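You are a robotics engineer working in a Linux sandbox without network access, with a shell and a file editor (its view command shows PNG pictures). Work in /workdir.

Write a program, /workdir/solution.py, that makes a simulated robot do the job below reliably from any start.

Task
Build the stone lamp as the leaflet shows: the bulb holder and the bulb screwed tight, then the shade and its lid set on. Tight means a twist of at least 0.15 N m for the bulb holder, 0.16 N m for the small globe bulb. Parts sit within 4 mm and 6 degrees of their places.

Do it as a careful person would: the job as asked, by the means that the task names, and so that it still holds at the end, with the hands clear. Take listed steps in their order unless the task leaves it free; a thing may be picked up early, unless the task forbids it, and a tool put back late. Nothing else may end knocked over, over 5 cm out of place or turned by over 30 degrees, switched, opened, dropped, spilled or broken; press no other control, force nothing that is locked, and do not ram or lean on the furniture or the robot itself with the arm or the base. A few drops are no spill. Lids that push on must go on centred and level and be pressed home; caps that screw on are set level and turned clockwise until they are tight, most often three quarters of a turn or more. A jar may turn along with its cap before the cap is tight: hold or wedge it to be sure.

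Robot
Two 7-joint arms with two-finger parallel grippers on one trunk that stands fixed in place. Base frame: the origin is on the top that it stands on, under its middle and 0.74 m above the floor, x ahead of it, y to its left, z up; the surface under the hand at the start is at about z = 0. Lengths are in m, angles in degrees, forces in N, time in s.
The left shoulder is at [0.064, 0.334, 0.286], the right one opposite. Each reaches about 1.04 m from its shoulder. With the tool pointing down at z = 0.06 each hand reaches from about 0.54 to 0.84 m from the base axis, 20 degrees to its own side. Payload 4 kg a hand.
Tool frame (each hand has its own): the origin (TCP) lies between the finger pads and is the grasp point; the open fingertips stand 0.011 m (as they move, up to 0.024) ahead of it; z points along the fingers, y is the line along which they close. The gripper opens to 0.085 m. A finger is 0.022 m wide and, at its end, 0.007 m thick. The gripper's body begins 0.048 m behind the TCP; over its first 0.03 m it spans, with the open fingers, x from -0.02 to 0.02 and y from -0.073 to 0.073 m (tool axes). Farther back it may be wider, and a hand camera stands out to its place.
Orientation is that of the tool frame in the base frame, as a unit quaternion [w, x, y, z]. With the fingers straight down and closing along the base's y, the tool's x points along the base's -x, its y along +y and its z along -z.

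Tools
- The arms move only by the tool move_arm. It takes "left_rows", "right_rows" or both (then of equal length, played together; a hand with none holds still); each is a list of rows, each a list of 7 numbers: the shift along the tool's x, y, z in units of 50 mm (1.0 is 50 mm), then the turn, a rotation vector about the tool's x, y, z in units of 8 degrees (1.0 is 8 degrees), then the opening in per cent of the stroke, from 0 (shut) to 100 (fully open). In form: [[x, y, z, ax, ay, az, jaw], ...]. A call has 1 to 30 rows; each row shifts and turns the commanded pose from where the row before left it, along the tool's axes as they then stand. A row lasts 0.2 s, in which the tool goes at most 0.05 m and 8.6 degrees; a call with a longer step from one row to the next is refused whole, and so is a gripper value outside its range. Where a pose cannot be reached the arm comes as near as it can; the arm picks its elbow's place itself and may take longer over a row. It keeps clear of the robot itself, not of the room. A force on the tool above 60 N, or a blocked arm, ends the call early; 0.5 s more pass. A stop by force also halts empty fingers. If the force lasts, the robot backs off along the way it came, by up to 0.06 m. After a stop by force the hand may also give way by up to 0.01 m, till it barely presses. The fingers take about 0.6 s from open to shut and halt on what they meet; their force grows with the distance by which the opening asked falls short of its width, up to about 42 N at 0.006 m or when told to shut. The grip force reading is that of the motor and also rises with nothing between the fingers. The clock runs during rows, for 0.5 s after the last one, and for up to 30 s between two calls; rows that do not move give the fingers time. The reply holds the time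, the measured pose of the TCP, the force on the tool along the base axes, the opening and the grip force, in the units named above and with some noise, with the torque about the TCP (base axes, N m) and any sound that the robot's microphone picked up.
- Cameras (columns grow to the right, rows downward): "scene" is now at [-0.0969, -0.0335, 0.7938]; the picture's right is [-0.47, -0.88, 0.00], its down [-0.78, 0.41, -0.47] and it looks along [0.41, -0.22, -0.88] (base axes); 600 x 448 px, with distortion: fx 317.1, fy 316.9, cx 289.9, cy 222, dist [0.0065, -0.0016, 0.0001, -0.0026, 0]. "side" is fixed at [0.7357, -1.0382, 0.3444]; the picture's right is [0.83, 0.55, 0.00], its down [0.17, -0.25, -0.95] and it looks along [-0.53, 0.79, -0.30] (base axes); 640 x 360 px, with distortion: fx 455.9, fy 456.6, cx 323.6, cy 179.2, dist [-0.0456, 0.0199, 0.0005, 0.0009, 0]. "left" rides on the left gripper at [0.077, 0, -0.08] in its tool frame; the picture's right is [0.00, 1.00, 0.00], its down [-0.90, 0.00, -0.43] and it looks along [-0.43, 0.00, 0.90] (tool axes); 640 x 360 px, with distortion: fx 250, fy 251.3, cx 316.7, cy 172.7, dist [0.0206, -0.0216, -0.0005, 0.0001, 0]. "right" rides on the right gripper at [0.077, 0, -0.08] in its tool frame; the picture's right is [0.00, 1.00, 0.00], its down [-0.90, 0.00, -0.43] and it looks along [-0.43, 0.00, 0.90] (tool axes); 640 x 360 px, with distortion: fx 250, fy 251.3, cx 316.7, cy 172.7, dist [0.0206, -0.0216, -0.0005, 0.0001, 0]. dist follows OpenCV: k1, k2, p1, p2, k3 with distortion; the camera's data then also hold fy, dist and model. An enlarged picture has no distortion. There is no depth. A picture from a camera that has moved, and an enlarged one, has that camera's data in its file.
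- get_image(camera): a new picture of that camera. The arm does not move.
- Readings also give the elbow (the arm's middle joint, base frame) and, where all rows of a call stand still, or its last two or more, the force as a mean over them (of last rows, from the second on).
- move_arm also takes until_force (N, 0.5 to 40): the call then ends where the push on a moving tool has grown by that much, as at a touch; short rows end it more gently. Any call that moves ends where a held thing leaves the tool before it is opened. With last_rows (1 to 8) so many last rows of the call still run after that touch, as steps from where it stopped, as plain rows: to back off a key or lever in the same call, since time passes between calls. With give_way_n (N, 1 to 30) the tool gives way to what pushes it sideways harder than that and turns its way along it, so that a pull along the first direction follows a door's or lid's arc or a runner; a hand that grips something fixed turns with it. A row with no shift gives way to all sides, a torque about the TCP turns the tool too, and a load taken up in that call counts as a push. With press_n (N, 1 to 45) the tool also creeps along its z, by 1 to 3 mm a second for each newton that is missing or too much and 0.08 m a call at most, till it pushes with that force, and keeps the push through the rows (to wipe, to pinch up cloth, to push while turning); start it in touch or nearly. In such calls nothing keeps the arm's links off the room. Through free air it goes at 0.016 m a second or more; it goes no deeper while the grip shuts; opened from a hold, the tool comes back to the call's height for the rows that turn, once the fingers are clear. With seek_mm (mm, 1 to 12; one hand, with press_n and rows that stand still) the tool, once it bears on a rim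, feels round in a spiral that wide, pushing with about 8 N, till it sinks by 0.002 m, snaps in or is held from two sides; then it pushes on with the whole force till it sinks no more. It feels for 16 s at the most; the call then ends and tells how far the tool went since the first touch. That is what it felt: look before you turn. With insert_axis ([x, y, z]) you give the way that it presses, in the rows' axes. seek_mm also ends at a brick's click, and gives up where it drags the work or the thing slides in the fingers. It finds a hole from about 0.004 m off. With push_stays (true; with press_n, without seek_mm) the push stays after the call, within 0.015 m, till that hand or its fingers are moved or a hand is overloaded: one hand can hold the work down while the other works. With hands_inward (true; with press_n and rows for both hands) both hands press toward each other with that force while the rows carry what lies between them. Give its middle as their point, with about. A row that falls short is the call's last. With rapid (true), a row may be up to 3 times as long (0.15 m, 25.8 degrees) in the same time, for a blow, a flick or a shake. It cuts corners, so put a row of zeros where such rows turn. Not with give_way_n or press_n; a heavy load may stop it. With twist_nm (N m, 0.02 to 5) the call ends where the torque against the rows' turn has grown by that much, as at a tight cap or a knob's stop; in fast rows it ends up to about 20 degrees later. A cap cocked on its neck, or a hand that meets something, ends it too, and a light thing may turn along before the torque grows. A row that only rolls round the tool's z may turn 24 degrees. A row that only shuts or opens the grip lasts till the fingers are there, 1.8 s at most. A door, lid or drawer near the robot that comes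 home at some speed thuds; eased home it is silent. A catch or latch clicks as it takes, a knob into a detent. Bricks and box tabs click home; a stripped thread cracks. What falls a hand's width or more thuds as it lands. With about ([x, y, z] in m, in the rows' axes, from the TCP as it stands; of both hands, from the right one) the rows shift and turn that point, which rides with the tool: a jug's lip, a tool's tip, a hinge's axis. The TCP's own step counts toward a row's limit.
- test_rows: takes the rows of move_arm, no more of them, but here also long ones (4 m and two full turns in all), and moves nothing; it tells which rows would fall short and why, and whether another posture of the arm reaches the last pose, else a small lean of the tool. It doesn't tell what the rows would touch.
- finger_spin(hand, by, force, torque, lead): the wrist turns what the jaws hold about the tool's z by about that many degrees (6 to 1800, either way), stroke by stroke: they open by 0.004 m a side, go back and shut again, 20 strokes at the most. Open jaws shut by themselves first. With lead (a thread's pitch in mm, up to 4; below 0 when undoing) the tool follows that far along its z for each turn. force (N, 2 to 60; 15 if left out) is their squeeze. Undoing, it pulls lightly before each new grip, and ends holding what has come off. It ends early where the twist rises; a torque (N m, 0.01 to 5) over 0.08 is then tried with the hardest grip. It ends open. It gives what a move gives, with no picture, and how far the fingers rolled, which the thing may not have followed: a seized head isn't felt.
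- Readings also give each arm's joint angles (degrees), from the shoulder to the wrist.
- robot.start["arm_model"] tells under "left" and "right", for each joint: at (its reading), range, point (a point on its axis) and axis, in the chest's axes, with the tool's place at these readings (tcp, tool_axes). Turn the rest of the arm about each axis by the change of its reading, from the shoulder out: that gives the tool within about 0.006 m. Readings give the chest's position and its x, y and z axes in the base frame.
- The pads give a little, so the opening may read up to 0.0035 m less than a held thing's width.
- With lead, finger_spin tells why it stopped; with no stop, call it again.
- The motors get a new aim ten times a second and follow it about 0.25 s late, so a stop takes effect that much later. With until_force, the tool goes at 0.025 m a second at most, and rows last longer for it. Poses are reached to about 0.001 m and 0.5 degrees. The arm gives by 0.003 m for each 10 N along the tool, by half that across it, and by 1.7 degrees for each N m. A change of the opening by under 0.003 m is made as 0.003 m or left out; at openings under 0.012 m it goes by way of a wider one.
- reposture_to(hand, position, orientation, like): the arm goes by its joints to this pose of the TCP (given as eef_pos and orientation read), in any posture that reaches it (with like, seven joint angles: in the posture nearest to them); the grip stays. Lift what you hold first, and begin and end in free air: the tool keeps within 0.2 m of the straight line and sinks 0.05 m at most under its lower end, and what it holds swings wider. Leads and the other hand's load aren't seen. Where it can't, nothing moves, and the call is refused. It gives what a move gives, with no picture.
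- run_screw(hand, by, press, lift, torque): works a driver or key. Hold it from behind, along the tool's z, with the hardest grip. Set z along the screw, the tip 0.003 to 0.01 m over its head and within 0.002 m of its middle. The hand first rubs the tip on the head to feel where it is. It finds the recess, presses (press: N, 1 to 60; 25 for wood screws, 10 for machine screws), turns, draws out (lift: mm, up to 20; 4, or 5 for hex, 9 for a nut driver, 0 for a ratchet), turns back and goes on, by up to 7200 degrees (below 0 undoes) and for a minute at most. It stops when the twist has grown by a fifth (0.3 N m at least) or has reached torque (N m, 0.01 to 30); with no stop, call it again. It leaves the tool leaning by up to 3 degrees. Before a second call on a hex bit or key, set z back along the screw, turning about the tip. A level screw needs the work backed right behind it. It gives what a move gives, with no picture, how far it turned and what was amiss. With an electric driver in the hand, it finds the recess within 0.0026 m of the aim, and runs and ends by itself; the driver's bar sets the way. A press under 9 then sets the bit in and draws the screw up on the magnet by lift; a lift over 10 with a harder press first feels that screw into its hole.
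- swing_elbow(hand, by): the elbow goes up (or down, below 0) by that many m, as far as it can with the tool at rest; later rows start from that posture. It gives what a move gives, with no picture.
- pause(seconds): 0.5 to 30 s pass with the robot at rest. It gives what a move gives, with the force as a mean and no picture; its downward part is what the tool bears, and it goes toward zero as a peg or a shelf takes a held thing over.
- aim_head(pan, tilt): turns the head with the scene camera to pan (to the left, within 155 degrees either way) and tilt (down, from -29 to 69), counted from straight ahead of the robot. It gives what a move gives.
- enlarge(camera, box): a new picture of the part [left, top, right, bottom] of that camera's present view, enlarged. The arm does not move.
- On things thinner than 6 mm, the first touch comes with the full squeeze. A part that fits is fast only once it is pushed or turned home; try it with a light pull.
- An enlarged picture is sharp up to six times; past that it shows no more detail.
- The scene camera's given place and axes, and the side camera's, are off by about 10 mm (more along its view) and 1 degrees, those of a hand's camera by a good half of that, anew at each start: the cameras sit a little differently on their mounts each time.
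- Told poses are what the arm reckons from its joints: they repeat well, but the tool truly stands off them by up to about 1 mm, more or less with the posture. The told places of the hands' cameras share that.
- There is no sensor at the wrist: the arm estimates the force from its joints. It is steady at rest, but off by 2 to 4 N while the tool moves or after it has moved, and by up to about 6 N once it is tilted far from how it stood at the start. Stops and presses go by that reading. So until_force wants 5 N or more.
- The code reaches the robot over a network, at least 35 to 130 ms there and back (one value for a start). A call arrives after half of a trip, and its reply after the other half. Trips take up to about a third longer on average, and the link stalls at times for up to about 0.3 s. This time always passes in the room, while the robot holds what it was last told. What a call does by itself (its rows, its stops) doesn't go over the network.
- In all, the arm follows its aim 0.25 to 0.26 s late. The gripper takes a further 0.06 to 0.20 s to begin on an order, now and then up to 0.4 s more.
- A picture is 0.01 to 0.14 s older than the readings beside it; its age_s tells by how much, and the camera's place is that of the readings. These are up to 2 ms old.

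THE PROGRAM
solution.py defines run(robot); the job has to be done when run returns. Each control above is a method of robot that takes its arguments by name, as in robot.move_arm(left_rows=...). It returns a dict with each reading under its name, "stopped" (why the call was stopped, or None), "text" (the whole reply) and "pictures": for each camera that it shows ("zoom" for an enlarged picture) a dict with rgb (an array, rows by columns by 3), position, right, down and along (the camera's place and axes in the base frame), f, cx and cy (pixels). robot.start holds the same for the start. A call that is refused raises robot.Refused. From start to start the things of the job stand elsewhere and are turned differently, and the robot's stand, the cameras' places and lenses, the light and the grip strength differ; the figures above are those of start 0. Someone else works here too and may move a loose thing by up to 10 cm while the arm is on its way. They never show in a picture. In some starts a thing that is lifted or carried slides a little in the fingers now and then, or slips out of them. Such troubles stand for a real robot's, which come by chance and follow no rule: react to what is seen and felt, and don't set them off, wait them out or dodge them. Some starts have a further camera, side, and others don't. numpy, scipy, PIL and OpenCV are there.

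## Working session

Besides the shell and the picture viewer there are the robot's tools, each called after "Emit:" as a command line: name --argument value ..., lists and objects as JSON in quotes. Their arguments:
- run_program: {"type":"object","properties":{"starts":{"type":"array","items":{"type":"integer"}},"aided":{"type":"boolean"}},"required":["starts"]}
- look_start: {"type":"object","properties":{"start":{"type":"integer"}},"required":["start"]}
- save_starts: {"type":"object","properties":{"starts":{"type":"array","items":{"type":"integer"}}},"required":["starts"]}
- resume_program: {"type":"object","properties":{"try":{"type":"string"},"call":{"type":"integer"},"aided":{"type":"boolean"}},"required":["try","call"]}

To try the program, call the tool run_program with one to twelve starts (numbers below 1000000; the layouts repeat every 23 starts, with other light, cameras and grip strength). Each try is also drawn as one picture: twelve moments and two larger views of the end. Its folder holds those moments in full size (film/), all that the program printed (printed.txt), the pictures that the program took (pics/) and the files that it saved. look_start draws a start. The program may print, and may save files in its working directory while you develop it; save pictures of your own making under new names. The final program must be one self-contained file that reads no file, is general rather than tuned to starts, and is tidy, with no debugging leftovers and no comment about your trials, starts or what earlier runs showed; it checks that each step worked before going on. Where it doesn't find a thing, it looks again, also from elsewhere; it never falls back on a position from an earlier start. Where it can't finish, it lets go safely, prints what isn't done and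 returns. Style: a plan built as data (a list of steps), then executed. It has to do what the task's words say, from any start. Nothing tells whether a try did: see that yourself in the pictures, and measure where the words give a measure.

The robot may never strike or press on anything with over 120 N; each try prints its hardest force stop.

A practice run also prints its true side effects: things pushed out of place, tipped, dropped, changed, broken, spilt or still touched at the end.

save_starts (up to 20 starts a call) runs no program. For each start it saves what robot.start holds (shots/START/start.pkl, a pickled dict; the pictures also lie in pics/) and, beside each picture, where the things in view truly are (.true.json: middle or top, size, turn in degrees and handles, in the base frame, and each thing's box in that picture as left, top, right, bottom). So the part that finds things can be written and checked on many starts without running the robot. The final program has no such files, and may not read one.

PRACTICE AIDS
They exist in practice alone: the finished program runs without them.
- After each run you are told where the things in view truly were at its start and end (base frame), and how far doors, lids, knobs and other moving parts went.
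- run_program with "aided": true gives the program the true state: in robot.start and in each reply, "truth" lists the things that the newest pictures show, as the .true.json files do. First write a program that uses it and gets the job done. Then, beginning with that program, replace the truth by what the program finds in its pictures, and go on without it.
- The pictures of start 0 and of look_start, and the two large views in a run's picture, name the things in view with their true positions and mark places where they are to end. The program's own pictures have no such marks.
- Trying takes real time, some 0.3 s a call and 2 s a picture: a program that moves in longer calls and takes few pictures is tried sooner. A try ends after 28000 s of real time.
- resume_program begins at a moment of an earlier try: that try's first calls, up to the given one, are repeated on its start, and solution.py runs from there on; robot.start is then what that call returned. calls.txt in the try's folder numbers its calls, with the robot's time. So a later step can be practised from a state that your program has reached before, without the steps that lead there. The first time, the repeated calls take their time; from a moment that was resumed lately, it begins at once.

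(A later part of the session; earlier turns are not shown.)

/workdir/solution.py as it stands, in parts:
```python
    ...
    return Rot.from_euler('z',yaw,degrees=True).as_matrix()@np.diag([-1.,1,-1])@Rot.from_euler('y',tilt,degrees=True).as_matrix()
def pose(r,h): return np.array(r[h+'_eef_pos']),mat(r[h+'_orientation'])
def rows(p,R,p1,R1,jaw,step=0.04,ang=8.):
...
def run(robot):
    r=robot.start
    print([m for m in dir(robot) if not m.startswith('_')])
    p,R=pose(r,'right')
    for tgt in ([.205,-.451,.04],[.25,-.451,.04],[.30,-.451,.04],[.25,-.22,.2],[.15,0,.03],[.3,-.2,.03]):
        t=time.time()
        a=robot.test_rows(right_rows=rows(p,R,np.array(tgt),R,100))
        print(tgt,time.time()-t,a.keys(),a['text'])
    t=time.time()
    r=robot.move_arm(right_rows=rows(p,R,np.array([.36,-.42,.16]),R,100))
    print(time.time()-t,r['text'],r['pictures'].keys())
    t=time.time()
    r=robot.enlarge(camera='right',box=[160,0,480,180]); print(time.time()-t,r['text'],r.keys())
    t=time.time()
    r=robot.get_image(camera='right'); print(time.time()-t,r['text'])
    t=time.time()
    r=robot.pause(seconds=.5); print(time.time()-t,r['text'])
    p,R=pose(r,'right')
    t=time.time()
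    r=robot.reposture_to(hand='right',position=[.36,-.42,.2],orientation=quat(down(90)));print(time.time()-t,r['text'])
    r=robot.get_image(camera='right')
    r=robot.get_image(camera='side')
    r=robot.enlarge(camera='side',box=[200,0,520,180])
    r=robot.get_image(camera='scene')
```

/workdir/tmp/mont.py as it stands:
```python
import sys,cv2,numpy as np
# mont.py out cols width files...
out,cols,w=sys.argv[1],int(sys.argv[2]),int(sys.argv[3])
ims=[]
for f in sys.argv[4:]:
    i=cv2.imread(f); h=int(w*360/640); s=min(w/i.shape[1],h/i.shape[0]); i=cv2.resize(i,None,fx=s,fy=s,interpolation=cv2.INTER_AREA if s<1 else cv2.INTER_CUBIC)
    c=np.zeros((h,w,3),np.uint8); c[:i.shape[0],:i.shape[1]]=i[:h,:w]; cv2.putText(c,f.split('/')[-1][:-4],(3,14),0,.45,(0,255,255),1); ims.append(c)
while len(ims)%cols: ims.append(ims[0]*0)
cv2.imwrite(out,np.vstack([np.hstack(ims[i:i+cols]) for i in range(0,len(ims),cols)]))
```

```bash
cd /workdir; mkdir -p src; cat > src/probe_lib.py <<'E'
import time, pickle
import numpy as np
from scipy.spatial.transform import Rotation as Rot
def quat(R):
    x,y,z,w=Rot.from_matrix(R).as_quat(); return [float(w),float(x),float(y),float(z)]
def mat(q): return Rot.from_quat([q[1],q[2],q[3],q[0]]).as_matrix()
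def rz(a): return Rot.from_euler('z',a,degrees=True).as_matrix()
def ry(a): return Rot.from_euler('y',a,degrees=True).as_matrix()
def down(yaw,tilt=0):
    """yaw: compass direction of the camera side; tilt>0 lifts the camera."""
    return rz(yaw)@np.diag([1.,-1,-1])@ry(tilt)
def pose(r,h): return np.array(r[h+'_eef_pos']),mat(r[h+'_orientation'])
def rows(p,R,p1,R1,jaw,step=0.04,ang=8.):
    w=Rot.from_matrix(R.T@R1).as_rotvec()
    n=int(max(1,np.ceil(np.linalg.norm(p1-p)/step),np.ceil(np.degrees(np.linalg.norm(w))/ang)))
    out=[]
    for i in range(n):
        Ri=R@Rot.from_rotvec(w*i/n).as_matrix()
        out.append([*(Ri.T@(p1-p)/n/.05),*(np.degrees(w)/n/8),jaw])
    return [[float(v) for v in r] for r in out]
SIDE={'left':1,'right':-1}
def ik(h,p,R):
    s=SIDE[h]; S=np.array([.06,.33*s,.2858]); W=p-.3095*R[:,2]-S
    d=np.linalg.norm(W); a,b=.4208,.3143
    c=(d*d-a*a-b*b)/(2*a*b)
    if abs(c)>1: return None
    j4=np.degrees(np.arccos(c)); az=np.degrees(np.arctan2(W[1],W[0]))
    j2=np.degrees(np.arccos(W[2]/d)-np.arcsin(b*np.sin(np.radians(j4))/d))
    M=(rz(az)@ry(j2+j4)).T@R@rz(180)
    e=Rot.from_matrix(M).as_euler('ZYZ',degrees=True)
    wr=lambda x:(x+180)%360-180
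    if abs(e[0])>90: e=np.array([wr(e[0]+180),-e[1],wr(e[2]+180)])
    return [float(v) for v in (-s*az,j2,0,j4,s*e[0],e[1],s*e[2])]
CAM=np.array([.077,0,-.08])
class B:
    def __init__(s,robot): s.r=robot; s.st=dict(robot.start); s.log=[]
    def upd(s,r):
        s.st.update({k:v for k,v in r.items() if k!='pictures'})
        if r.get('stopped'): print('STOPPED',r['stopped'])
        return r
    def jump(s,h,p,R):
        p=np.array(p,float)
        return s.upd(s.r.reposture_to(hand=h,position=[float(v) for v in p],orientation=quat(R),like=ik(h,p,R)))
    def line(s,h,p1,R1=None,jaw=100,step=.04,**kw):
        p,R=pose(s.st,h); rs=rows(p,R,np.array(p1,float),R if R1 is None else R1,jaw,step)
        for i in range(0,len(rs),30): r=s.upd(s.r.move_arm(**{h+'_rows':rs[i:i+30]},**kw))
        return r
    def park(s,h):
        k=SIDE[h]; p,R=pose(s.st,h)
        if p[2]<.36: s.line(h,[p[0],p[1],.37])
        s.jump(h,[.14,.56*k,.42],down(70*k))
    def still(s): return s.upd(s.r.pause(seconds=.5))
    def shot(s,cam,box=None,tag=''):
        r=s.r.get_image(camera=cam) if box is None else s.r.enlarge(camera=cam,box=[float(v) for v in box])
        p=list(r['pictures'].values())[0]
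        s.log.append(dict(tag=tag,cam=cam,box=box,pic={k:v for k,v in p.items() if k!='rgb'},truth=r.get('truth'),st={k:v for k,v in s.st.items() if k.startswith(('left','right'))}))
        return p
    def zoom_at(s,cam,P,k,tag=''):
        p,R=pose(s.st,cam); c=p+R@CAM; al=R@np.array([-.431,0,.9023]); ri=R[:,1]; dn=np.cross(al,ri); d=np.array(P)-c
        u=316.7+250*(d@ri)/(d@al); v=172.7+250*(d@dn)/(d@al); w,h=320/k,180/k
        u=np.clip(u,w,640-w); v=np.clip(v,h,360-h)
        return s.shot(cam,[u-w,v-h,u+w,v+h],tag)
    def save(s): pickle.dump(s.log,open('log.pkl','wb'))
E
cat src/probe_lib.py > solution.py; cat >> solution.py <<'E'
def run(robot):
    b=B(robot)
    b.park('left'); b.park('right'); b.still(); print(b.st['text'])
    b.upd(robot.aim_head(pan=0,tilt=62)); b.shot('scene')
    # the left camera looks at the right gripper from the side
    b.jump('right',[.30,-.12,.36],down(0))
    Rl=down(90,0)@ry(-64.5)
    b.jump('left',[.30,.12,.45],down(90,-64.5)@rz(0))
    b.still(); b.shot('left'); print(b.st['text'])
    for yaw in (0,90):
      b.jump('right',[.30,-.12,.36],down(yaw))
      for jaw in (100,60,25,0):
        b.upd(robot.move_arm(right_rows=[[0,0,0,0,0,0,jaw]])); b.still(); print(jaw,b.st['right_opening'])
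        b.zoom_at('left',[.30,-.12,.42],1.5,f'grip{yaw}_{jaw}')
        if yaw==0: b.shot('right',[160,180,480,360])
    b.save()
E
python3 - <<'E'
exec(open('/workdir/src/probe_lib.py').read())
print(down(90,-64.5).round(2), down(0,30).round(2))
print(ik('left',np.array([.4511,-.0885,.2926]),down(180)))
print(ik('left',np.array([.30,.12,.45]),down(90,-64.5)),ik('left',np.array([.30,.12,.45]),down(90,64.5)),ik('left',np.array([.30,.12,.45]),down(-90,64.5)))
E
```

```text
[[ 0.    1.   -0.  ]
 [ 0.43 -0.   -0.9 ]
 [-0.9   0.   -0.43]] [[ 0.87  0.    0.5 ]
 [ 0.   -1.    0.  ]
 [ 0.5   0.   -0.87]]
[46.93837126568567, 37.96729414632161, 0.0, 54.848999431017255, 0.0, 87.18370642266113, 133.06162873431435]
[-16.117122613097077, -5.464214957761284, 0.0, 118.19472334344948, -60.33497169044842, 93.71253699295073, -62.61610589407605] [63.87452643541165, 33.949950625329656, 0.0, 65.50324930346098, 35.47245264100195, 136.77393376631787, -140.63839695394162] [-16.117122613097084, -5.464214957761296, 0.0, 118.1947233434495, -60.334971690448434, 93.71253699295073, 117.38389410592396]
```

Emit:
run_program --starts '[8]' --aided true

```text
start 8: the program ran to its end; ended at 56 s after 41 calls; force stops 1, the hardest at 94 N; side effects: airer was pushed out of place; picture: runs/005_start8/film.png
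truly, at the start (base frame, m): green stone disc middle [0.364, -0.192, 0.019], turned 59.0 degrees; brass spacer middle [0.329, -0.545, 0.017], turned 26.0 degrees; red stone disc middle [0.28, 0.133, 0.013], turned -123.0 degrees; brass spacer middle [0.287, -0.545, 0.017], turned -151.0 degrees; blue stone disc middle [0.183, -0.008, 0.019], turned 105.0 degrees; brass spacer middle [0.22, -0.36, 0.017], turned -100.0 degrees; yellow stone disc middle [0.358, 0.129, 0.013], turned 175.0 degrees; brass spacer middle [0.249, -0.638, 0.005], turned 134.0 degrees; purple stone disc middle [0.229, -0.106, 0.019], turned -73.0 degrees; brass spacer middle [0.325, -0.373, 0.017], turned -128.0 degrees; white stone disc middle [0.085, -0.014, 0.007], turned 40.0 degrees; amber lamp shade middle [0.394, -0.652, 0.039], turned 84.0 degrees; brass shade lid middle [0.337, -0.478, 0.026], turned 179.0 degrees; bulb holder middle [0.199, -0.48, 0.03], turned -173.0 degrees; small globe bulb middle [0.398, -0.415, 0.026], turned -56.0 degrees; lamp leaflet middle [0.529, -0.03, 0.133], turned -90.0 degrees
truly, at the end (base frame, m): green stone disc middle [0.364, -0.192, 0.019], turned 59.0 degrees; brass spacer middle [0.329, -0.545, 0.017], turned 26.0 degrees; red stone disc middle [0.28, 0.133, 0.013], turned -123.0 degrees; brass spacer middle [0.287, -0.545, 0.017], turned -151.0 degrees; blue stone disc middle [0.183, -0.008, 0.019], turned 105.0 degrees; brass spacer middle [0.22, -0.36, 0.017], turned -100.0 degrees; yellow stone disc middle [0.358, 0.129, 0.013], turned 175.0 degrees; brass spacer middle [0.249, -0.638, 0.005], turned 134.0 degrees; purple stone disc middle [0.229, -0.106, 0.019], turned -73.0 degrees; brass spacer middle [0.325, -0.373, 0.017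], turned -128.0 degrees; white stone disc middle [0.085, -0.014, 0.007], turned 40.0 degrees; amber lamp shade middle [0.394, -0.652, 0.039], turned 84.0 degrees; brass shade lid middle [0.337, -0.478, 0.026], turned 179.0 degrees; bulb holder middle [0.199, -0.48, 0.03], turned -173.0 degrees; small globe bulb middle [0.398, -0.415, 0.026], turned -56.0 degrees; lamp base middle [0.245, -0.215, 0.092], turned -90.0 degrees
t: 19.1
left_eef_pos: [0.141, 0.5606, 0.4209]
left_orientation: [-0.005, 0.821, 0.571, -0.001]
left_contact_force: [5.4, 0.1, 0.1]
left_mean force: [5.45, 0.09, 0.1]
left_torque: [0.25, 0.52, -0.39]
left_opening: 0.0853
left_gripper_force: 0.0
left_joint angles: [-67.1, -9.6, 2.6, 94.2, 0.9, 95.2, 0.1]
left_elbow: [0.0281, 0.2679, 0.7011]
right_eef_pos: [0.1403, -0.5598, 0.4202]
right_orientation: [-0.001, 0.819, -0.574, 0.0]
right_contact_force: [-2.3, 1.7, -0.6]
right_mean force: [-2.3, 1.62, -0.75]
right_torque: [-0.11, -0.47, -0.1]
right_opening: 0.0853
right_gripper_force: 0.0
right_joint angles: [-66.8, -9.7, 3.4, 94.4, 0.5, 95.2, 0.1]
right_elbow: [0.0269, -0.2671, 0.7009]
chest position: [0.0, -0.0, 0.2857]
chest axes: [[1.0, 0.0, -0.0001], [0.0, 1.0, 0.0], [0.0001, 0.0, 1.0]]
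head pan, tilt: [-29.2, 67.0]
STOPPED stopped (left hand): the force on the tool passed its limit at 94 N (the readings are from after the stop); the commanded pose is now the measured one
t: 29.2
left_eef_pos: [0.2161, 0.5053, 0.4281]
left_orientation: [0.085, 0.793, 0.6, 0.06]
left_contact_force: [-0.4, -0.5, -0.6]
left_mean force: [-0.77, -0.41, -0.56]
left_torque: [0.14, -0.19, -0.09]
left_opening: 0.0853
left_gripper_force: 0.0
left_joint angles: [-58.4, -13.3, 4.2, 96.8, -10.9, 94.3, -12.7]
left_elbow: [0.005, 0.2512, 0.695]
right_eef_pos: [0.2997, -0.1202, 0.3599]
right_orientation: [0.002, 1.0, 0.0, 0.0]
right_contact_force: [-2.3, 0.9, -0.4]
right_mean force: [-2.25, 0.98, -0.48]
right_torque: [0.13, -0.34, -0.14]
right_opening: 0.0853
right_gripper_force: 0.0
right_joint angles: [19.9, 1.7, -21.8, 95.2, 0.8, 83.4, -41.8]
right_elbow: [0.0722, -0.3321, 0.7059]
chest position: [0.0, -0.0, 0.2857]
chest axes: [[1.0, 0.0, 0.0], [0.0, 1.0, 0.0], [0.0, 0.0, 1.0]]
head pan, tilt: [-0.1, 62.0]
stops so far: 1, the hardest at 94 N
100 0.0853
60 0.0512
25 0.0213
0 0.0
100 0.0853
60 0.0512
25 0.0208
0 0.0
```

View /workdir/runs/005_start8/film.png

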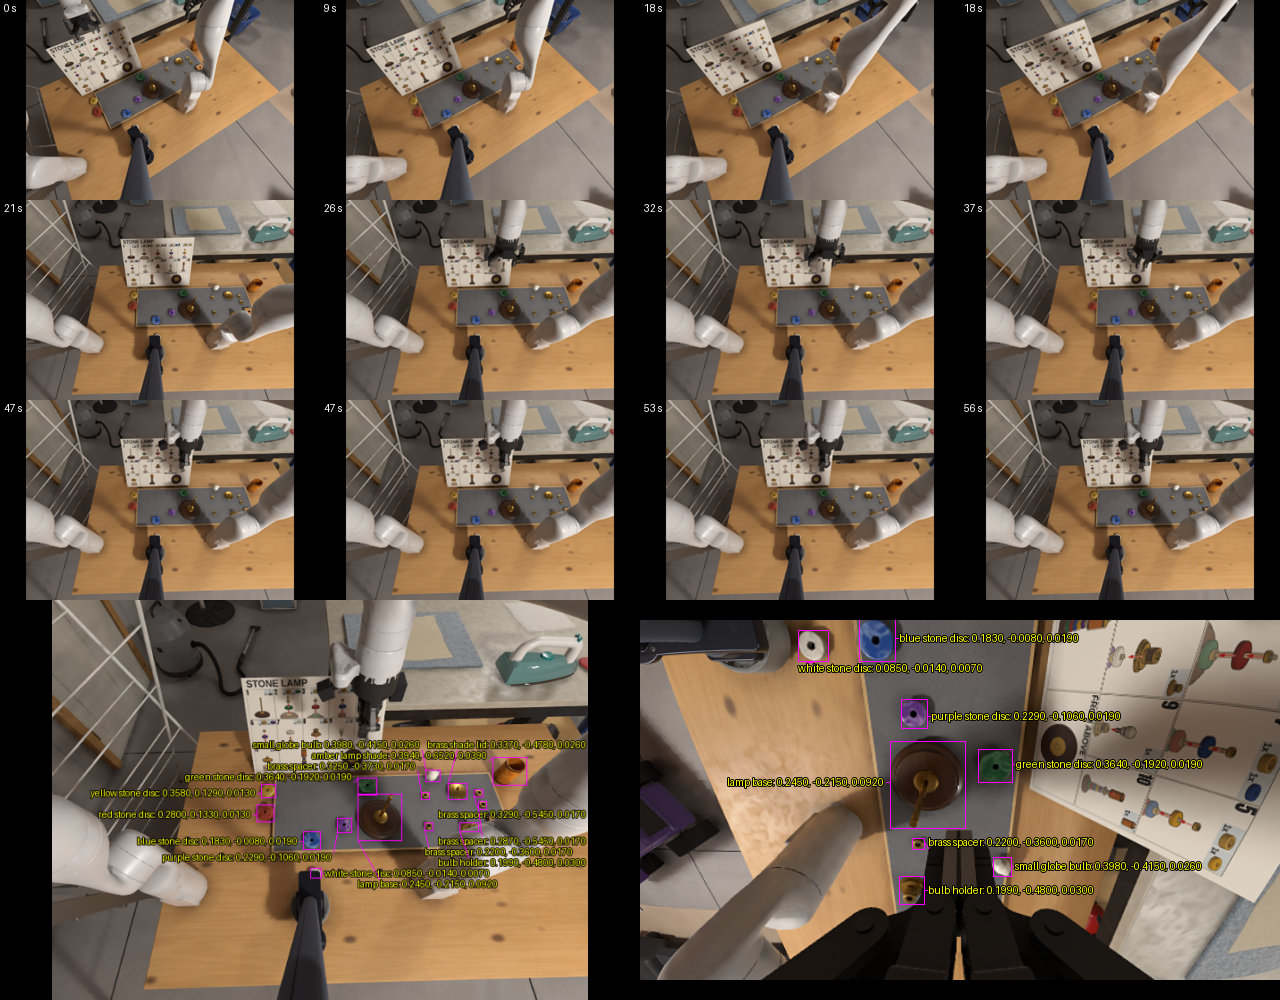

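```bash
cd /workdir; cat src/probe_lib.py > solution.py; cat >> solution.py <<'E'
def run(robot):
    b=B(robot)
    b.line('left',[.50,0,.37]); b.line('right',[.42,-.55,.37])
    b.jump('left',[.32,.28,.42],down(0))
    b.upd(robot.aim_head(pan=55,tilt=35)); b.shot('scene')
    b.upd(robot.aim_head(pan=0,tilt=62))
    b.jump('right',[.30,-.16,.36],down(0))
    b.jump('left',[.30,.08,.45],down(90,-64.5))
    b.still(); b.shot('left')
    for yaw in (0,90):
      b.jump('right',[.30,-.16,.36],down(yaw))
      for jaw in (100,60,25,0):
        b.upd(robot.move_arm(right_rows=[[0,0,0,0,0,0,jaw]])); b.still(); print(jaw,b.st['right_opening'])
        b.zoom_at('left',[.30,-.16,.43],2,f'grip{yaw}_{jaw}')
        if yaw==0: b.shot('right',[160,180,480,360])
    # the mast from the right camera
    b.jump('left',[.32,.28,.42],down(0))
    b.jump('right',[.30,-.16,.36],down(0))
    b.upd(robot.move_arm(right_rows=[[0,0,0,0,0,0,100]]))
    b.jump('right',[.25,-.02,.25],down(0,-10)); b.still(); b.shot('right')
    b.shot('side')
    b.save()
E
```

```text
(no output)
```

Emit:
run_program --starts '[8]' --aided true

```text
start 8: the program ran to its end; ended at 67 s after 47 calls; force stops 0; side effects: none; picture: runs/006_start8/film.png
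truly, at the start (base frame, m): green stone disc middle [0.364, -0.192, 0.019], turned 59.0 degrees; brass spacer middle [0.329, -0.545, 0.017], turned 26.0 degrees; red stone disc middle [0.28, 0.133, 0.013], turned -123.0 degrees; brass spacer middle [0.287, -0.545, 0.017], turned -151.0 degrees; blue stone disc middle [0.183, -0.008, 0.019], turned 105.0 degrees; brass spacer middle [0.22, -0.36, 0.017], turned -100.0 degrees; yellow stone disc middle [0.358, 0.129, 0.013], turned 175.0 degrees; brass spacer middle [0.249, -0.638, 0.005], turned 134.0 degrees; purple stone disc middle [0.229, -0.106, 0.019], turned -73.0 degrees; brass spacer middle [0.325, -0.373, 0.017], turned -128.0 degrees; white stone disc middle [0.085, -0.014, 0.007], turned 40.0 degrees; amber lamp shade middle [0.394, -0.652, 0.039], turned 84.0 degrees; brass shade lid middle [0.337, -0.478, 0.026], turned 179.0 degrees; bulb holder middle [0.199, -0.48, 0.03], turned -173.0 degrees; small globe bulb middle [0.398, -0.415, 0.026], turned -56.0 degrees; lamp leaflet middle [0.529, -0.03, 0.133], turned -90.0 degrees
truly, at the end (base frame, m): green stone disc middle [0.364, -0.192, 0.019], turned 59.0 degrees; brass spacer middle [0.329, -0.545, 0.017], turned 26.0 degrees; red stone disc middle [0.28, 0.133, 0.013], turned -123.0 degrees; brass spacer middle [0.287, -0.545, 0.017], turned -151.0 degrees; blue stone disc middle [0.183, -0.008, 0.019], turned 105.0 degrees; brass spacer middle [0.22, -0.36, 0.017], turned -100.0 degrees; yellow stone disc middle [0.358, 0.129, 0.013], turned 175.0 degrees; brass spacer middle [0.249, -0.638, 0.005], turned 134.0 degrees; purple stone disc middle [0.229, -0.106, 0.019], turned -73.0 degrees; brass spacer middle [0.325, -0.373, 0.017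], turned -128.0 degrees; white stone disc middle [0.085, -0.014, 0.007], turned 40.0 degrees; amber lamp shade middle [0.394, -0.652, 0.039], turned 84.0 degrees; brass shade lid middle [0.337, -0.478, 0.026], turned 179.0 degrees; bulb holder middle [0.199, -0.48, 0.03], turned -173.0 degrees; small globe bulb middle [0.398, -0.415, 0.026], turned -56.0 degrees; lamp base middle [0.245, -0.215, 0.092], turned -90.0 degrees
100 0.0853
60 0.0512
25 0.0213
0 0.0
100 0.0853
60 0.0512
25 0.0208
0 0.0
```

```bash
cd /workdir; python3 tmp/mont.py tmp/a.png 3 640 $(ls runs/006_start8/pics/*.png | grep -v 000_); ls runs/006_start8
```

```text
calls.txt
film
film.png
log.pkl
pics
printed.txt
solution.py
```

View /workdir/tmp/a.png

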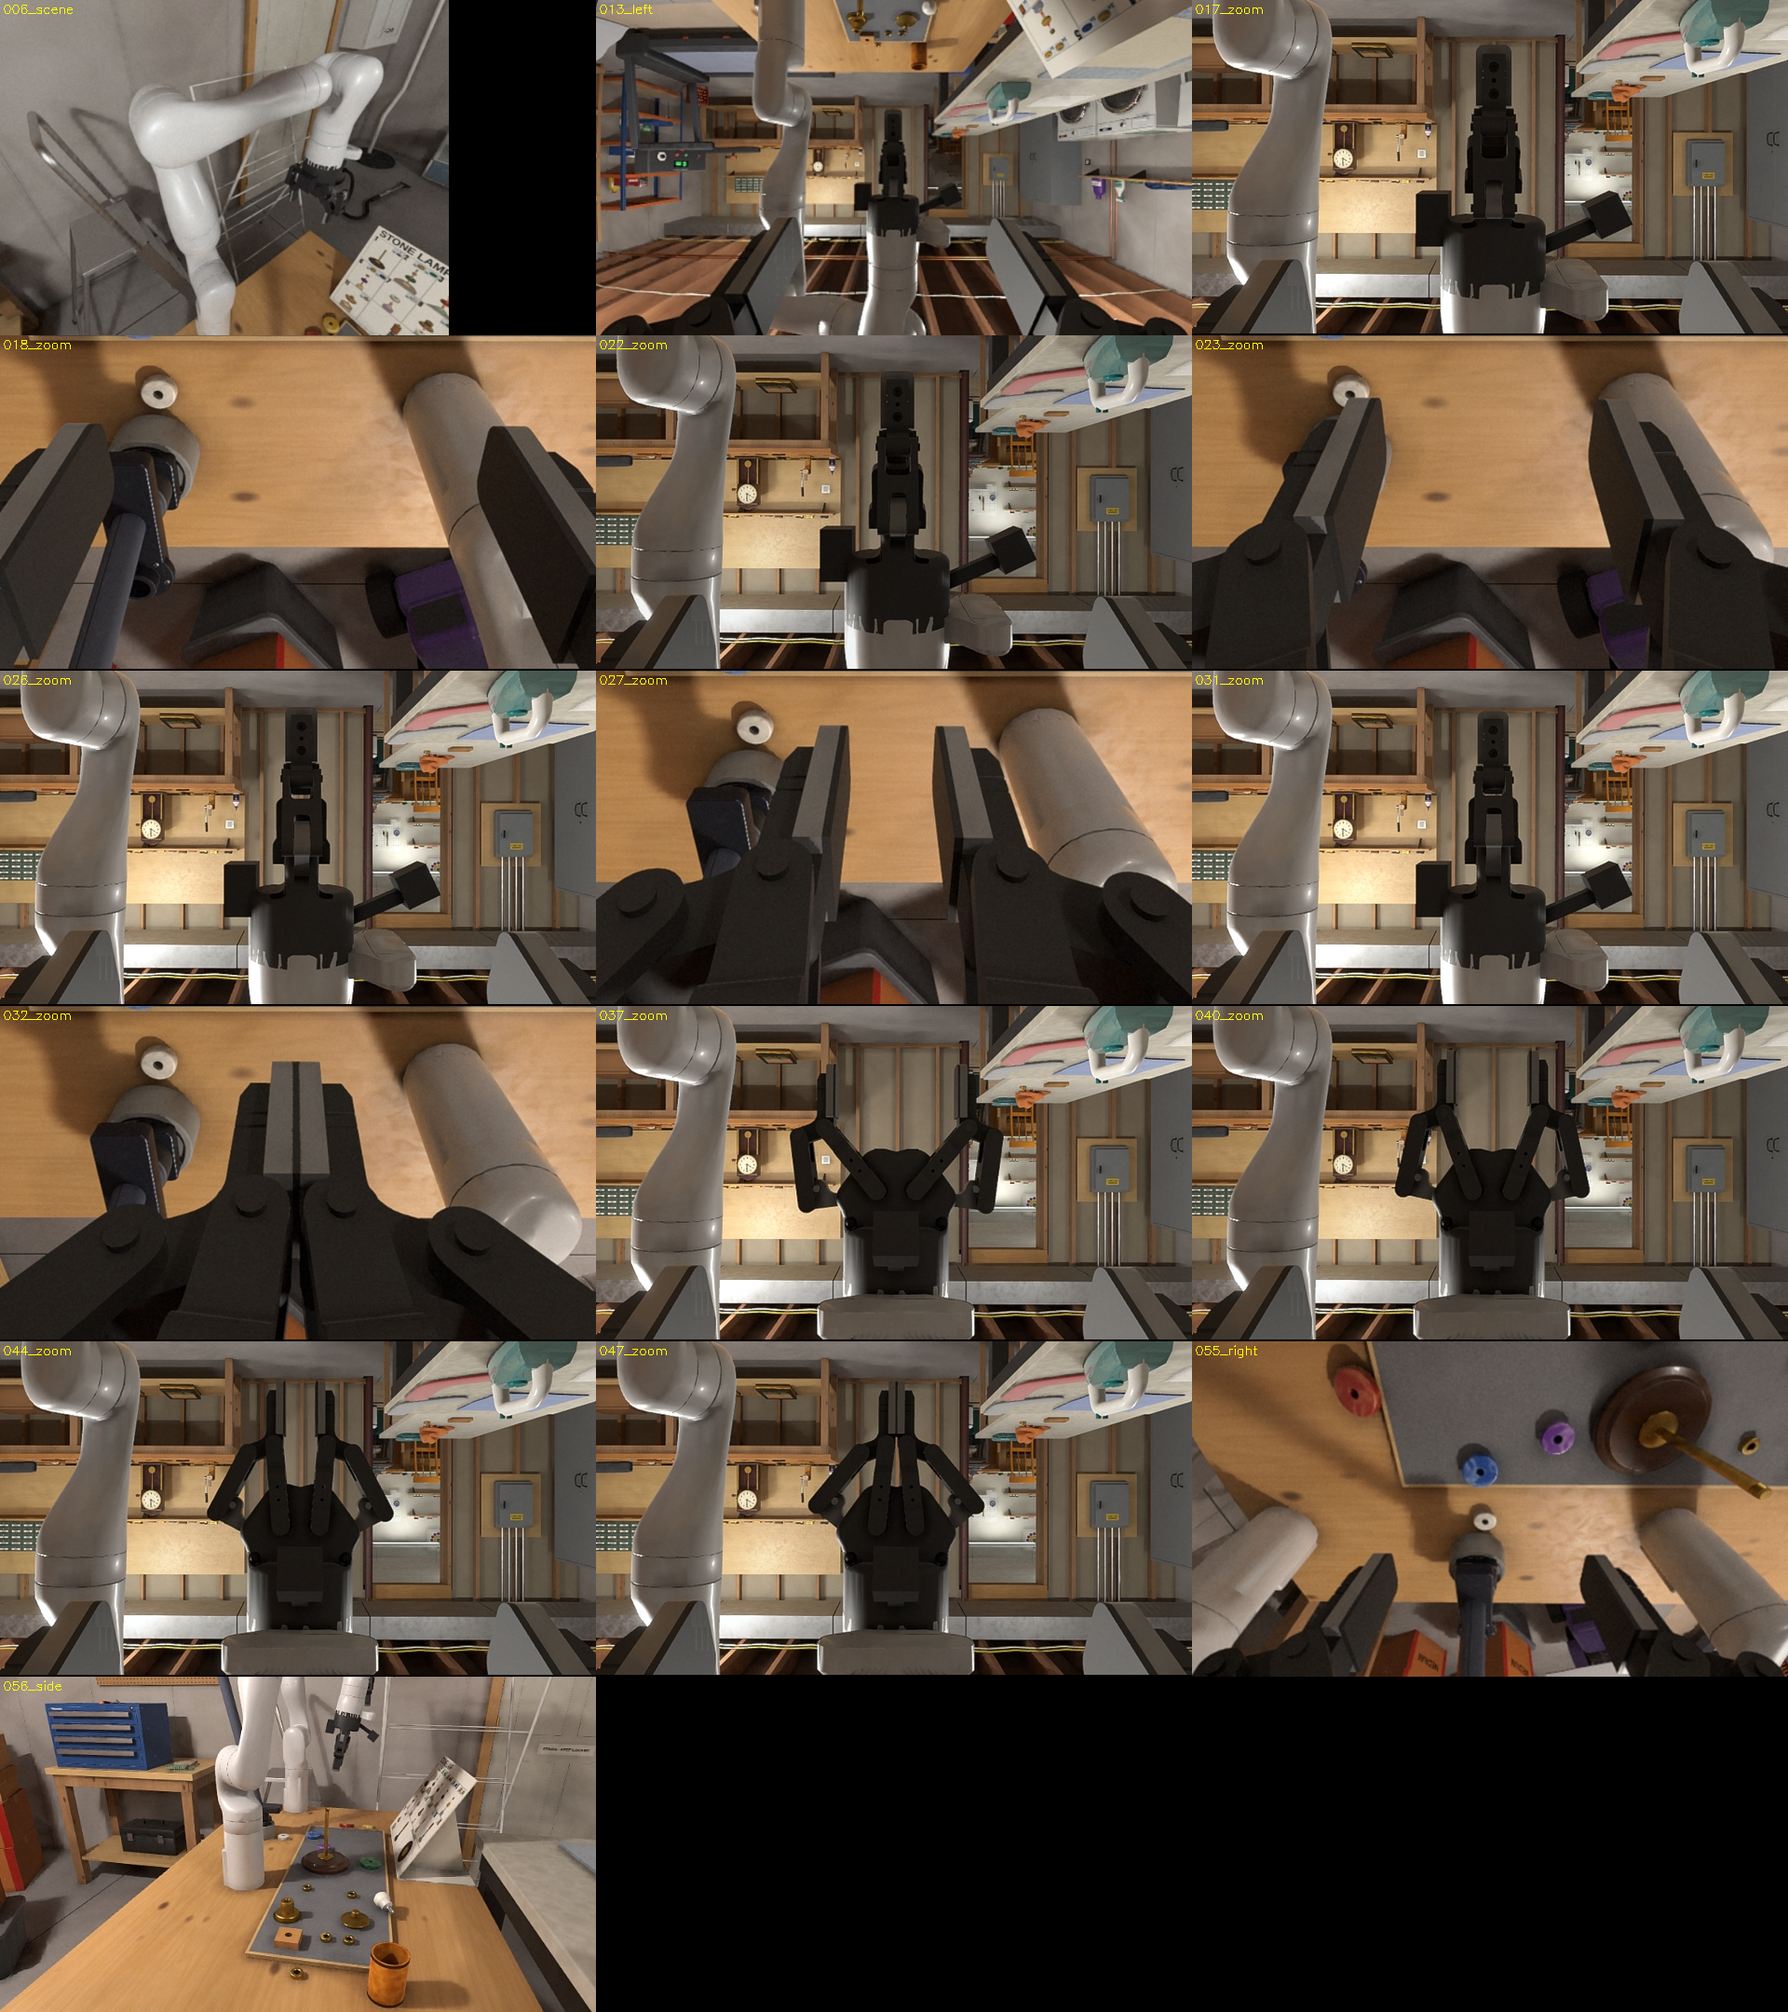

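```bash
cd /workdir; cat > tmp/load.py <<'E'
import pickle,glob,cv2,numpy as np
from scipy.spatial.transform import Rotation as Rot
def load(run):
    L=pickle.load(open(run+'/log.pkl','rb'))
    fs=[f for f in sorted(glob.glob(run+'/pics/*.png'),key=lambda f:int(f.split('/')[-1].split('_')[0])) if '/000_' not in f]
    assert len(fs)==len(L),(len(fs),len(L))
    for l,f in zip(L,fs): l['file']=f
    return L
def img(l): return cv2.imread(l['file'])
def proj(p,P):
    d=P-p['position']; z=d@p['along']; return np.stack([p['cx']+p['f']*(d@p['right'])/z,p['cy']+p['f']*(d@p['down'])/z],-1)
def rect(l,O,A,B,ar,br,res,grid=10):
    a=np.arange(ar[0],ar[1],res); b=np.arange(br[1],br[0],-res)
    P=np.array(O)+a[None,:,None]*1e-3*np.array(A)+b[:,None,None]*1e-3*np.array(B)
    uv=proj(l['pic'],P).astype('f4'); im=cv2.remap(img(l),uv[...,0],uv[...,1],cv2.INTER_CUBIC)
    im=(255*(im/255.)**.7).astype('u1'); ov=im.copy()
    for v in range(int(np.ceil(ar[0]/grid))*grid,int(ar[1]),grid):
        x=int(round((v-ar[0])/res)); cv2.line(ov,(x,0),(x,len(b)),(255,255,0) if v else (0,0,255),1); cv2.putText(im,str(v),(x+1,10),0,.33,(0,0,255),1); cv2.putText(ov,str(v),(x+1,10),0,.33,(0,0,255),1)
    for v in range(int(np.ceil(br[0]/grid))*grid,int(br[1]),grid):
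        y=int(round((br[1]-v)/res)); cv2.line(ov,(0,y),(len(a),y),(255,255,0) if v else (0,0,255),1); cv2.putText(im,str(v),(0,y-1),0,.33,(0,0,255),1);cv2.putText(ov,str(v),(0,y-1),0,.33,(0,0,255),1)
    return cv2.addWeighted(im,.7,ov,.3,0)
E
python3 - <<'E'
import sys; sys.path.insert(0,'tmp')
from load import *
L=load('runs/006_start8')
g={l['tag']:l for l in L}
O=[.30,-.16,.36]
a=rect(g['grip0_25'],O,[1,0,0],[0,0,1],(-80,115),(-35,190),.33)
b=rect(g['grip90_100'],O,[1,0,0],[0,0,1],(-90,90),(-35,190),.33)
c=rect(g['grip90_25'],O,[1,0,0],[0,0,1],(-90,90),(-35,190),.33)
cv2.imwrite('tmp/a.png',np.hstack([a,b,c]))
for l in L:
    if l['cam'] in('left','right'):
        h=l['cam'];q=l['st'][h+'_orientation']; R=Rot.from_quat([*q[1:],q[0]]).as_matrix();p=l['pic']
        print(h,np.round(R.T@(p['position']-l['st'][h+'_eef_pos']),4),np.round(R.T@p['along'],4),np.round(R.T@p['right'],4),p['f'],p['cx'],p['cy'],l['box'] and np.round(l['box'],1))
E
```

```text
left [ 0.0777  0.0008 -0.0805] [-4.290e-01  3.000e-04  9.033e-01] [1.5e-03 1.0e+00 4.0e-04] 250.0 316.7 172.7 None
left [ 0.0777  0.0008 -0.0805] [-4.290e-01  3.000e-04  9.033e-01] [1.5e-03 1.0e+00 4.0e-04] 501.6 319.0 158.1 [157.2  93.2 477.2 273.2]
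right [ 0.0764 -0.0002 -0.0798] [-4.309e-01  4.000e-04  9.024e-01] [1.4e-03 1.0e+00 2.0e-04] 499.4 313.2 -14.6 [160 180 480 360]
left [ 0.0777  0.0008 -0.0805] [-4.290e-01  2.000e-04  9.033e-01] [1.5e-03 1.0e+00 5.0e-04] 501.6 319.0 158.1 [157.2  93.2 477.2 273.2]
right [ 0.0764 -0.0002 -0.0799] [-4.309e-01  4.000e-04  9.024e-01] [1.3e-03 1.0e+00 2.0e-04] 499.4 313.2 -14.6 [160 180 480 360]
left [ 0.0777  0.0008 -0.0805] [-4.290e-01  2.000e-04  9.033e-01] [1.5e-03 1.0e+00 5.0e-04] 501.6 319.0 158.1 [157.2  93.2 477.2 273.2]
right [ 0.0764 -0.0002 -0.0799] [-4.310e-01  4.000e-04  9.023e-01] [1.3e-03 1.0e+00 2.0e-04] 499.4 313.2 -14.6 [160 180 480 360]
left [ 0.0777  0.0008 -0.0805] [-4.290e-01  2.000e-04  9.033e-01] [1.5e-03 1.0e+00 5.0e-04] 501.6 319.0 158.1 [157.2  93.2 477.2 273.2]
right [ 0.0764 -0.0002 -0.0798] [-4.310e-01  4.000e-04  9.023e-01] [1.3e-03 1.0e+00 2.0e-04] 499.4 313.2 -14.6 [160 180 480 360]
left [ 0.0777  0.0008 -0.0805] [-4.290e-01  2.000e-04  9.033e-01] [1.5e-03 1.0e+00 5.0e-04] 501.6 319.0 158.1 [157.2  93.2 477.2 273.2]
left [ 0.0777  0.0008 -0.0805] [-4.290e-01  2.000e-04  9.033e-01] [1.5e-03 1.0e+00 5.0e-04] 501.6 319.0 158.1 [157.2  93.2 477.2 273.2]
left [ 0.0777  0.0008 -0.0805] [-4.290e-01  2.000e-04  9.033e-01] [1.5e-03 1.0e+00 5.0e-04] 501.6 319.0 158.1 [157.2  93.2 477.2 273.2]
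left [ 0.0777  0.0008 -0.0805] [-4.290e-01  2.000e-04  9.033e-01] [1.6e-03 1.0e+00 5.0e-04] 501.6 319.0 158.1 [157.2  93.2 477.2 273.2]
right [ 0.0765 -0.0003 -0.0801] [-0.4313  0.0014  0.9022] [ 1.6e-03  1.0e+00 -8.0e-04] 250.0 316.7 172.7 None
```

View /workdir/tmp/a.png

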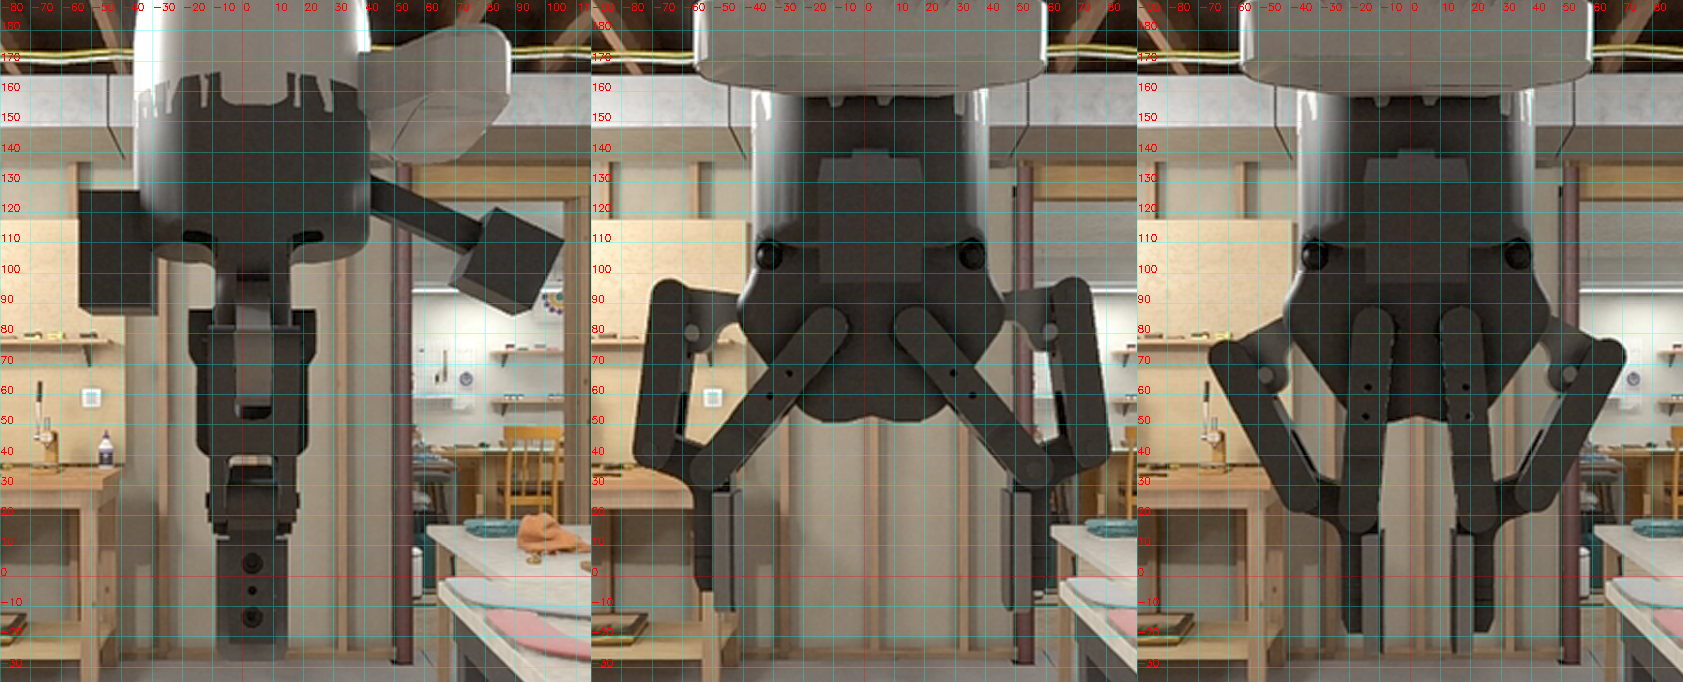

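```bash
cd /workdir; cat src/probe_lib.py > solution.py; cat >> solution.py <<'E'
def run(robot):
    b=B(robot)
    b.line('left',[.45,0,.37]); b.line('right',[.42,-.55,.37])
    b.jump('left',[.36,.0,.395],down(90,-64.5))
    def jaw(j): b.upd(robot.move_arm(right_rows=[[0,0,0,0,0,0,j]]))
    for name,xy,z,op,yaw in (('holder',(.302,-.454),.060,60,0),('lid',(.503,-.595),.056,50,0),('shade',(.375,-.344),.097,100,0),('spacer',(.398,-.421),.039,50,0),('blue',(.28,-.363),.036,85,0),('bulb',(.431,-.6),.045,70,0)):
        b.jump('right',[*xy,.3],down(yaw)); jaw(op)
        b.line('right',[*xy,z+.10],jaw=op); b.still()
        b.zoom_at('right',[*xy,.03],3 if name!='spacer' else 6,name+'_above')
        if name=='bulb': break
        b.line('right',[*xy,z],jaw=op); jaw(0); b.still()
        print(name,b.st['right_opening'],b.st['right_gripper_force'],b.st['right_eef_pos'],b.st['right_mean force'])
        b.line('right',[*xy,.3],jaw=0); b.still(); print(b.st['right_mean force'])
        b.zoom_at('right',[*xy,.28],2,name+'_held')
        b.jump('right',[.36,-.16,.36+z-.03],down(90)); b.still()
        b.zoom_at('left',[.36,-.16,.36+(.02 if name=='shade' else 0)],2.5 if name=='shade' else 5,name+'_side')
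        b.line('right',[.36,-.16,.36+z-.03],down(90,40),jaw=0); b.still()
        b.zoom_at('left',np.array([.36,-.16,.36+z-.03])+down(90,40)[:,2]*(z-.03),3 if name=='shade' else 5,name+'_under')
        b.jump('right',[*xy,.3],down(yaw)); b.line('right',[*xy,z+.001],jaw=0); jaw(op); b.line('right',[*xy,.3],jaw=op)
    b.line('right',[.431,-.6,.3])
    b.jump('left',[.345,-.02,.3],down(90,-64.5))
    b.line('left',[.345,-.12,.207]); b.still(); b.zoom_at('left',[.345,-.215,.162],6,'rodtop')
    b.line('left',[.345,-.02,.207]); b.line('left',[.345,-.08,.09]); b.still(); b.zoom_at('left',[.345,-.215,.035],3,'base'); b.shot('left')
    b.save()
E
```

```text
(no output)
```

Emit:
run_program --starts '[0]' --aided true

```text
start 0: the program crashed; ended at 156 s after 99 calls; force stops 2, the hardest at 60 N; side effects: lamp stone is still touched; picture: runs/007_start0/film.png
truly, at the start (base frame, m): green stone disc middle [0.409, -0.009, 0.019], turned -180.0 degrees; brass spacer middle [0.458, -0.504, 0.017], turned -87.0 degrees; red stone disc middle [0.304, 0.035, 0.019], turned -160.0 degrees; brass spacer middle [0.417, -0.529, 0.017], turned 83.0 degrees; blue stone disc middle [0.28, -0.363, 0.019], turned -167.0 degrees; brass spacer middle [0.501, -0.466, 0.017], turned -122.0 degrees; yellow stone disc middle [0.322, 0.14, 0.007], turned -10.0 degrees; brass spacer middle [0.398, -0.421, 0.017], turned 121.0 degrees; purple stone disc middle [0.475, -0.084, 0.019], turned -130.0 degrees; brass spacer middle [0.358, -0.632, 0.005], turned 119.0 degrees; white stone disc middle [0.239, -0.046, 0.014], turned 131.0 degrees; amber lamp shade middle [0.375, -0.344, 0.051], turned 177.0 degrees; brass shade lid middle [0.503, -0.595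, 0.026], turned -30.0 degrees; bulb holder middle [0.302, -0.454, 0.03], turned 170.0 degrees; small globe bulb middle [0.431, -0.6, 0.025], turned -3.0 degrees; lamp leaflet middle [0.627, -0.03, 0.133], turned -90.0 degrees
truly, at the end (base frame, m): green stone disc middle [0.409, -0.009, 0.019], turned -180.0 degrees; brass spacer middle [0.458, -0.504, 0.017], turned -87.0 degrees; red stone disc middle [0.304, 0.035, 0.019], turned -160.0 degrees; brass spacer middle [0.417, -0.529, 0.017], turned 83.0 degrees; blue stone disc middle [0.273, -0.362, 0.282], turned -167.0 degrees; brass spacer middle [0.501, -0.466, 0.017], turned -122.0 degrees; yellow stone disc middle [0.322, 0.14, 0.007], turned -10.0 degrees; brass spacer middle [0.399, -0.421, 0.017], turned 121.0 degrees; purple stone disc middle [0.475, -0.084, 0.019], turned -130.0 degrees; brass spacer middle [0.358, -0.632, 0.005], turned 119.0 degrees; white stone disc middle [0.239, -0.046, 0.014], turned 131.0 degrees; amber lamp shade middle [0.376, -0.336, 0.051], turned -179.0 degrees; brass shade lid middle [0.504, -0.595, 0.026], turned -31.0 degrees; bulb holder middle [0.303, -0.455, 0.03], turned 170.0 degrees; small globe bulb middle [0.431, -0.6, 0.025], turned -3.0 degrees; lamp base middle [0.345, -0.215, 0.092], turned -90.0 degrees
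holder 0.0275 41.5 [0.3017, -0.455, 0.0601] [-0.51, -0.55, 0.85]
[-0.12, 0.13, -0.31]
lid 0.0159 41.9 [0.503, -0.5946, 0.0556] [-0.26, -0.46, 0.15]
[-0.82, -0.02, -1.19]
shade 0.058 42.0 [0.3747, -0.3439, 0.0968] [0.06, -0.33, 0.75]
[0.03, -0.16, -1.09]
STOPPED stopped in row 3 (right hand): the force on the tool passed its limit at 60 N (the readings are from after the stop); the commanded pose is now the measured one
spacer 0.0 29.6 [0.3981, -0.4221, 0.0656] [-0.52, 0.77, 0.43]
[-0.61, -0.29, -0.37]
STOPPED stopped in row 7 (right hand): the force on the tool passed its limit at 60 N (the readings are from after the stop); the commanded pose is now the measured one
blue 0.0499 41.7 [0.2824, -0.363, 0.0364] [-1.09, 0.16, 0.48]
[-1.29, -1.05, -1.49]
Traceback (most recent call last):
  File "solution.py", line 78, in run
    b.jump('right',[.36,-.16,.36+z-.03],down(90)); b.still()
    ~~~~~~^^^^^^^^^^^^^^^^^^^^^^^^^^^^^^^^^^^^^^^
  File "solution.py", line 43, in jump
    return s.upd(s.r.reposture_to(hand=h,position=[float(v) for v in p],orientation=quat(R),like=ik(h,p,R)))
                 ~~~~~~~~~~~~~~~~^^^^^^^^^^^^^^^^^^^^^^^^^^^^^^^^^^^^^^^^^^^^^^^^^^^^^^^^^^^^^^^^^^^^^^^^^^
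Refused: it found no way there; nothing moved
```

```bash
cd /workdir; python3 tmp/mont.py tmp/a.png 4 480 $(ls runs/007_start0/pics/*.png | grep -v 000_ | head -12); ls runs/007_start0/pics/*.png | xargs -n1 basename | tr '\n' ' '
```

```text
000_left.png 000_right.png 000_scene.png 000_side.png 010_zoom.png 017_zoom.png 021_zoom.png 024_zoom.png 035_zoom.png 042_zoom.png 046_zoom.png 049_zoom.png 061_zoom.png 068_zoom.png 072_zoom.png 075_zoom.png 086_zoom.png 093_zoom.png 097_zoom.png 100_zoom.png 111_zoom.png 118_zoom.png 
```

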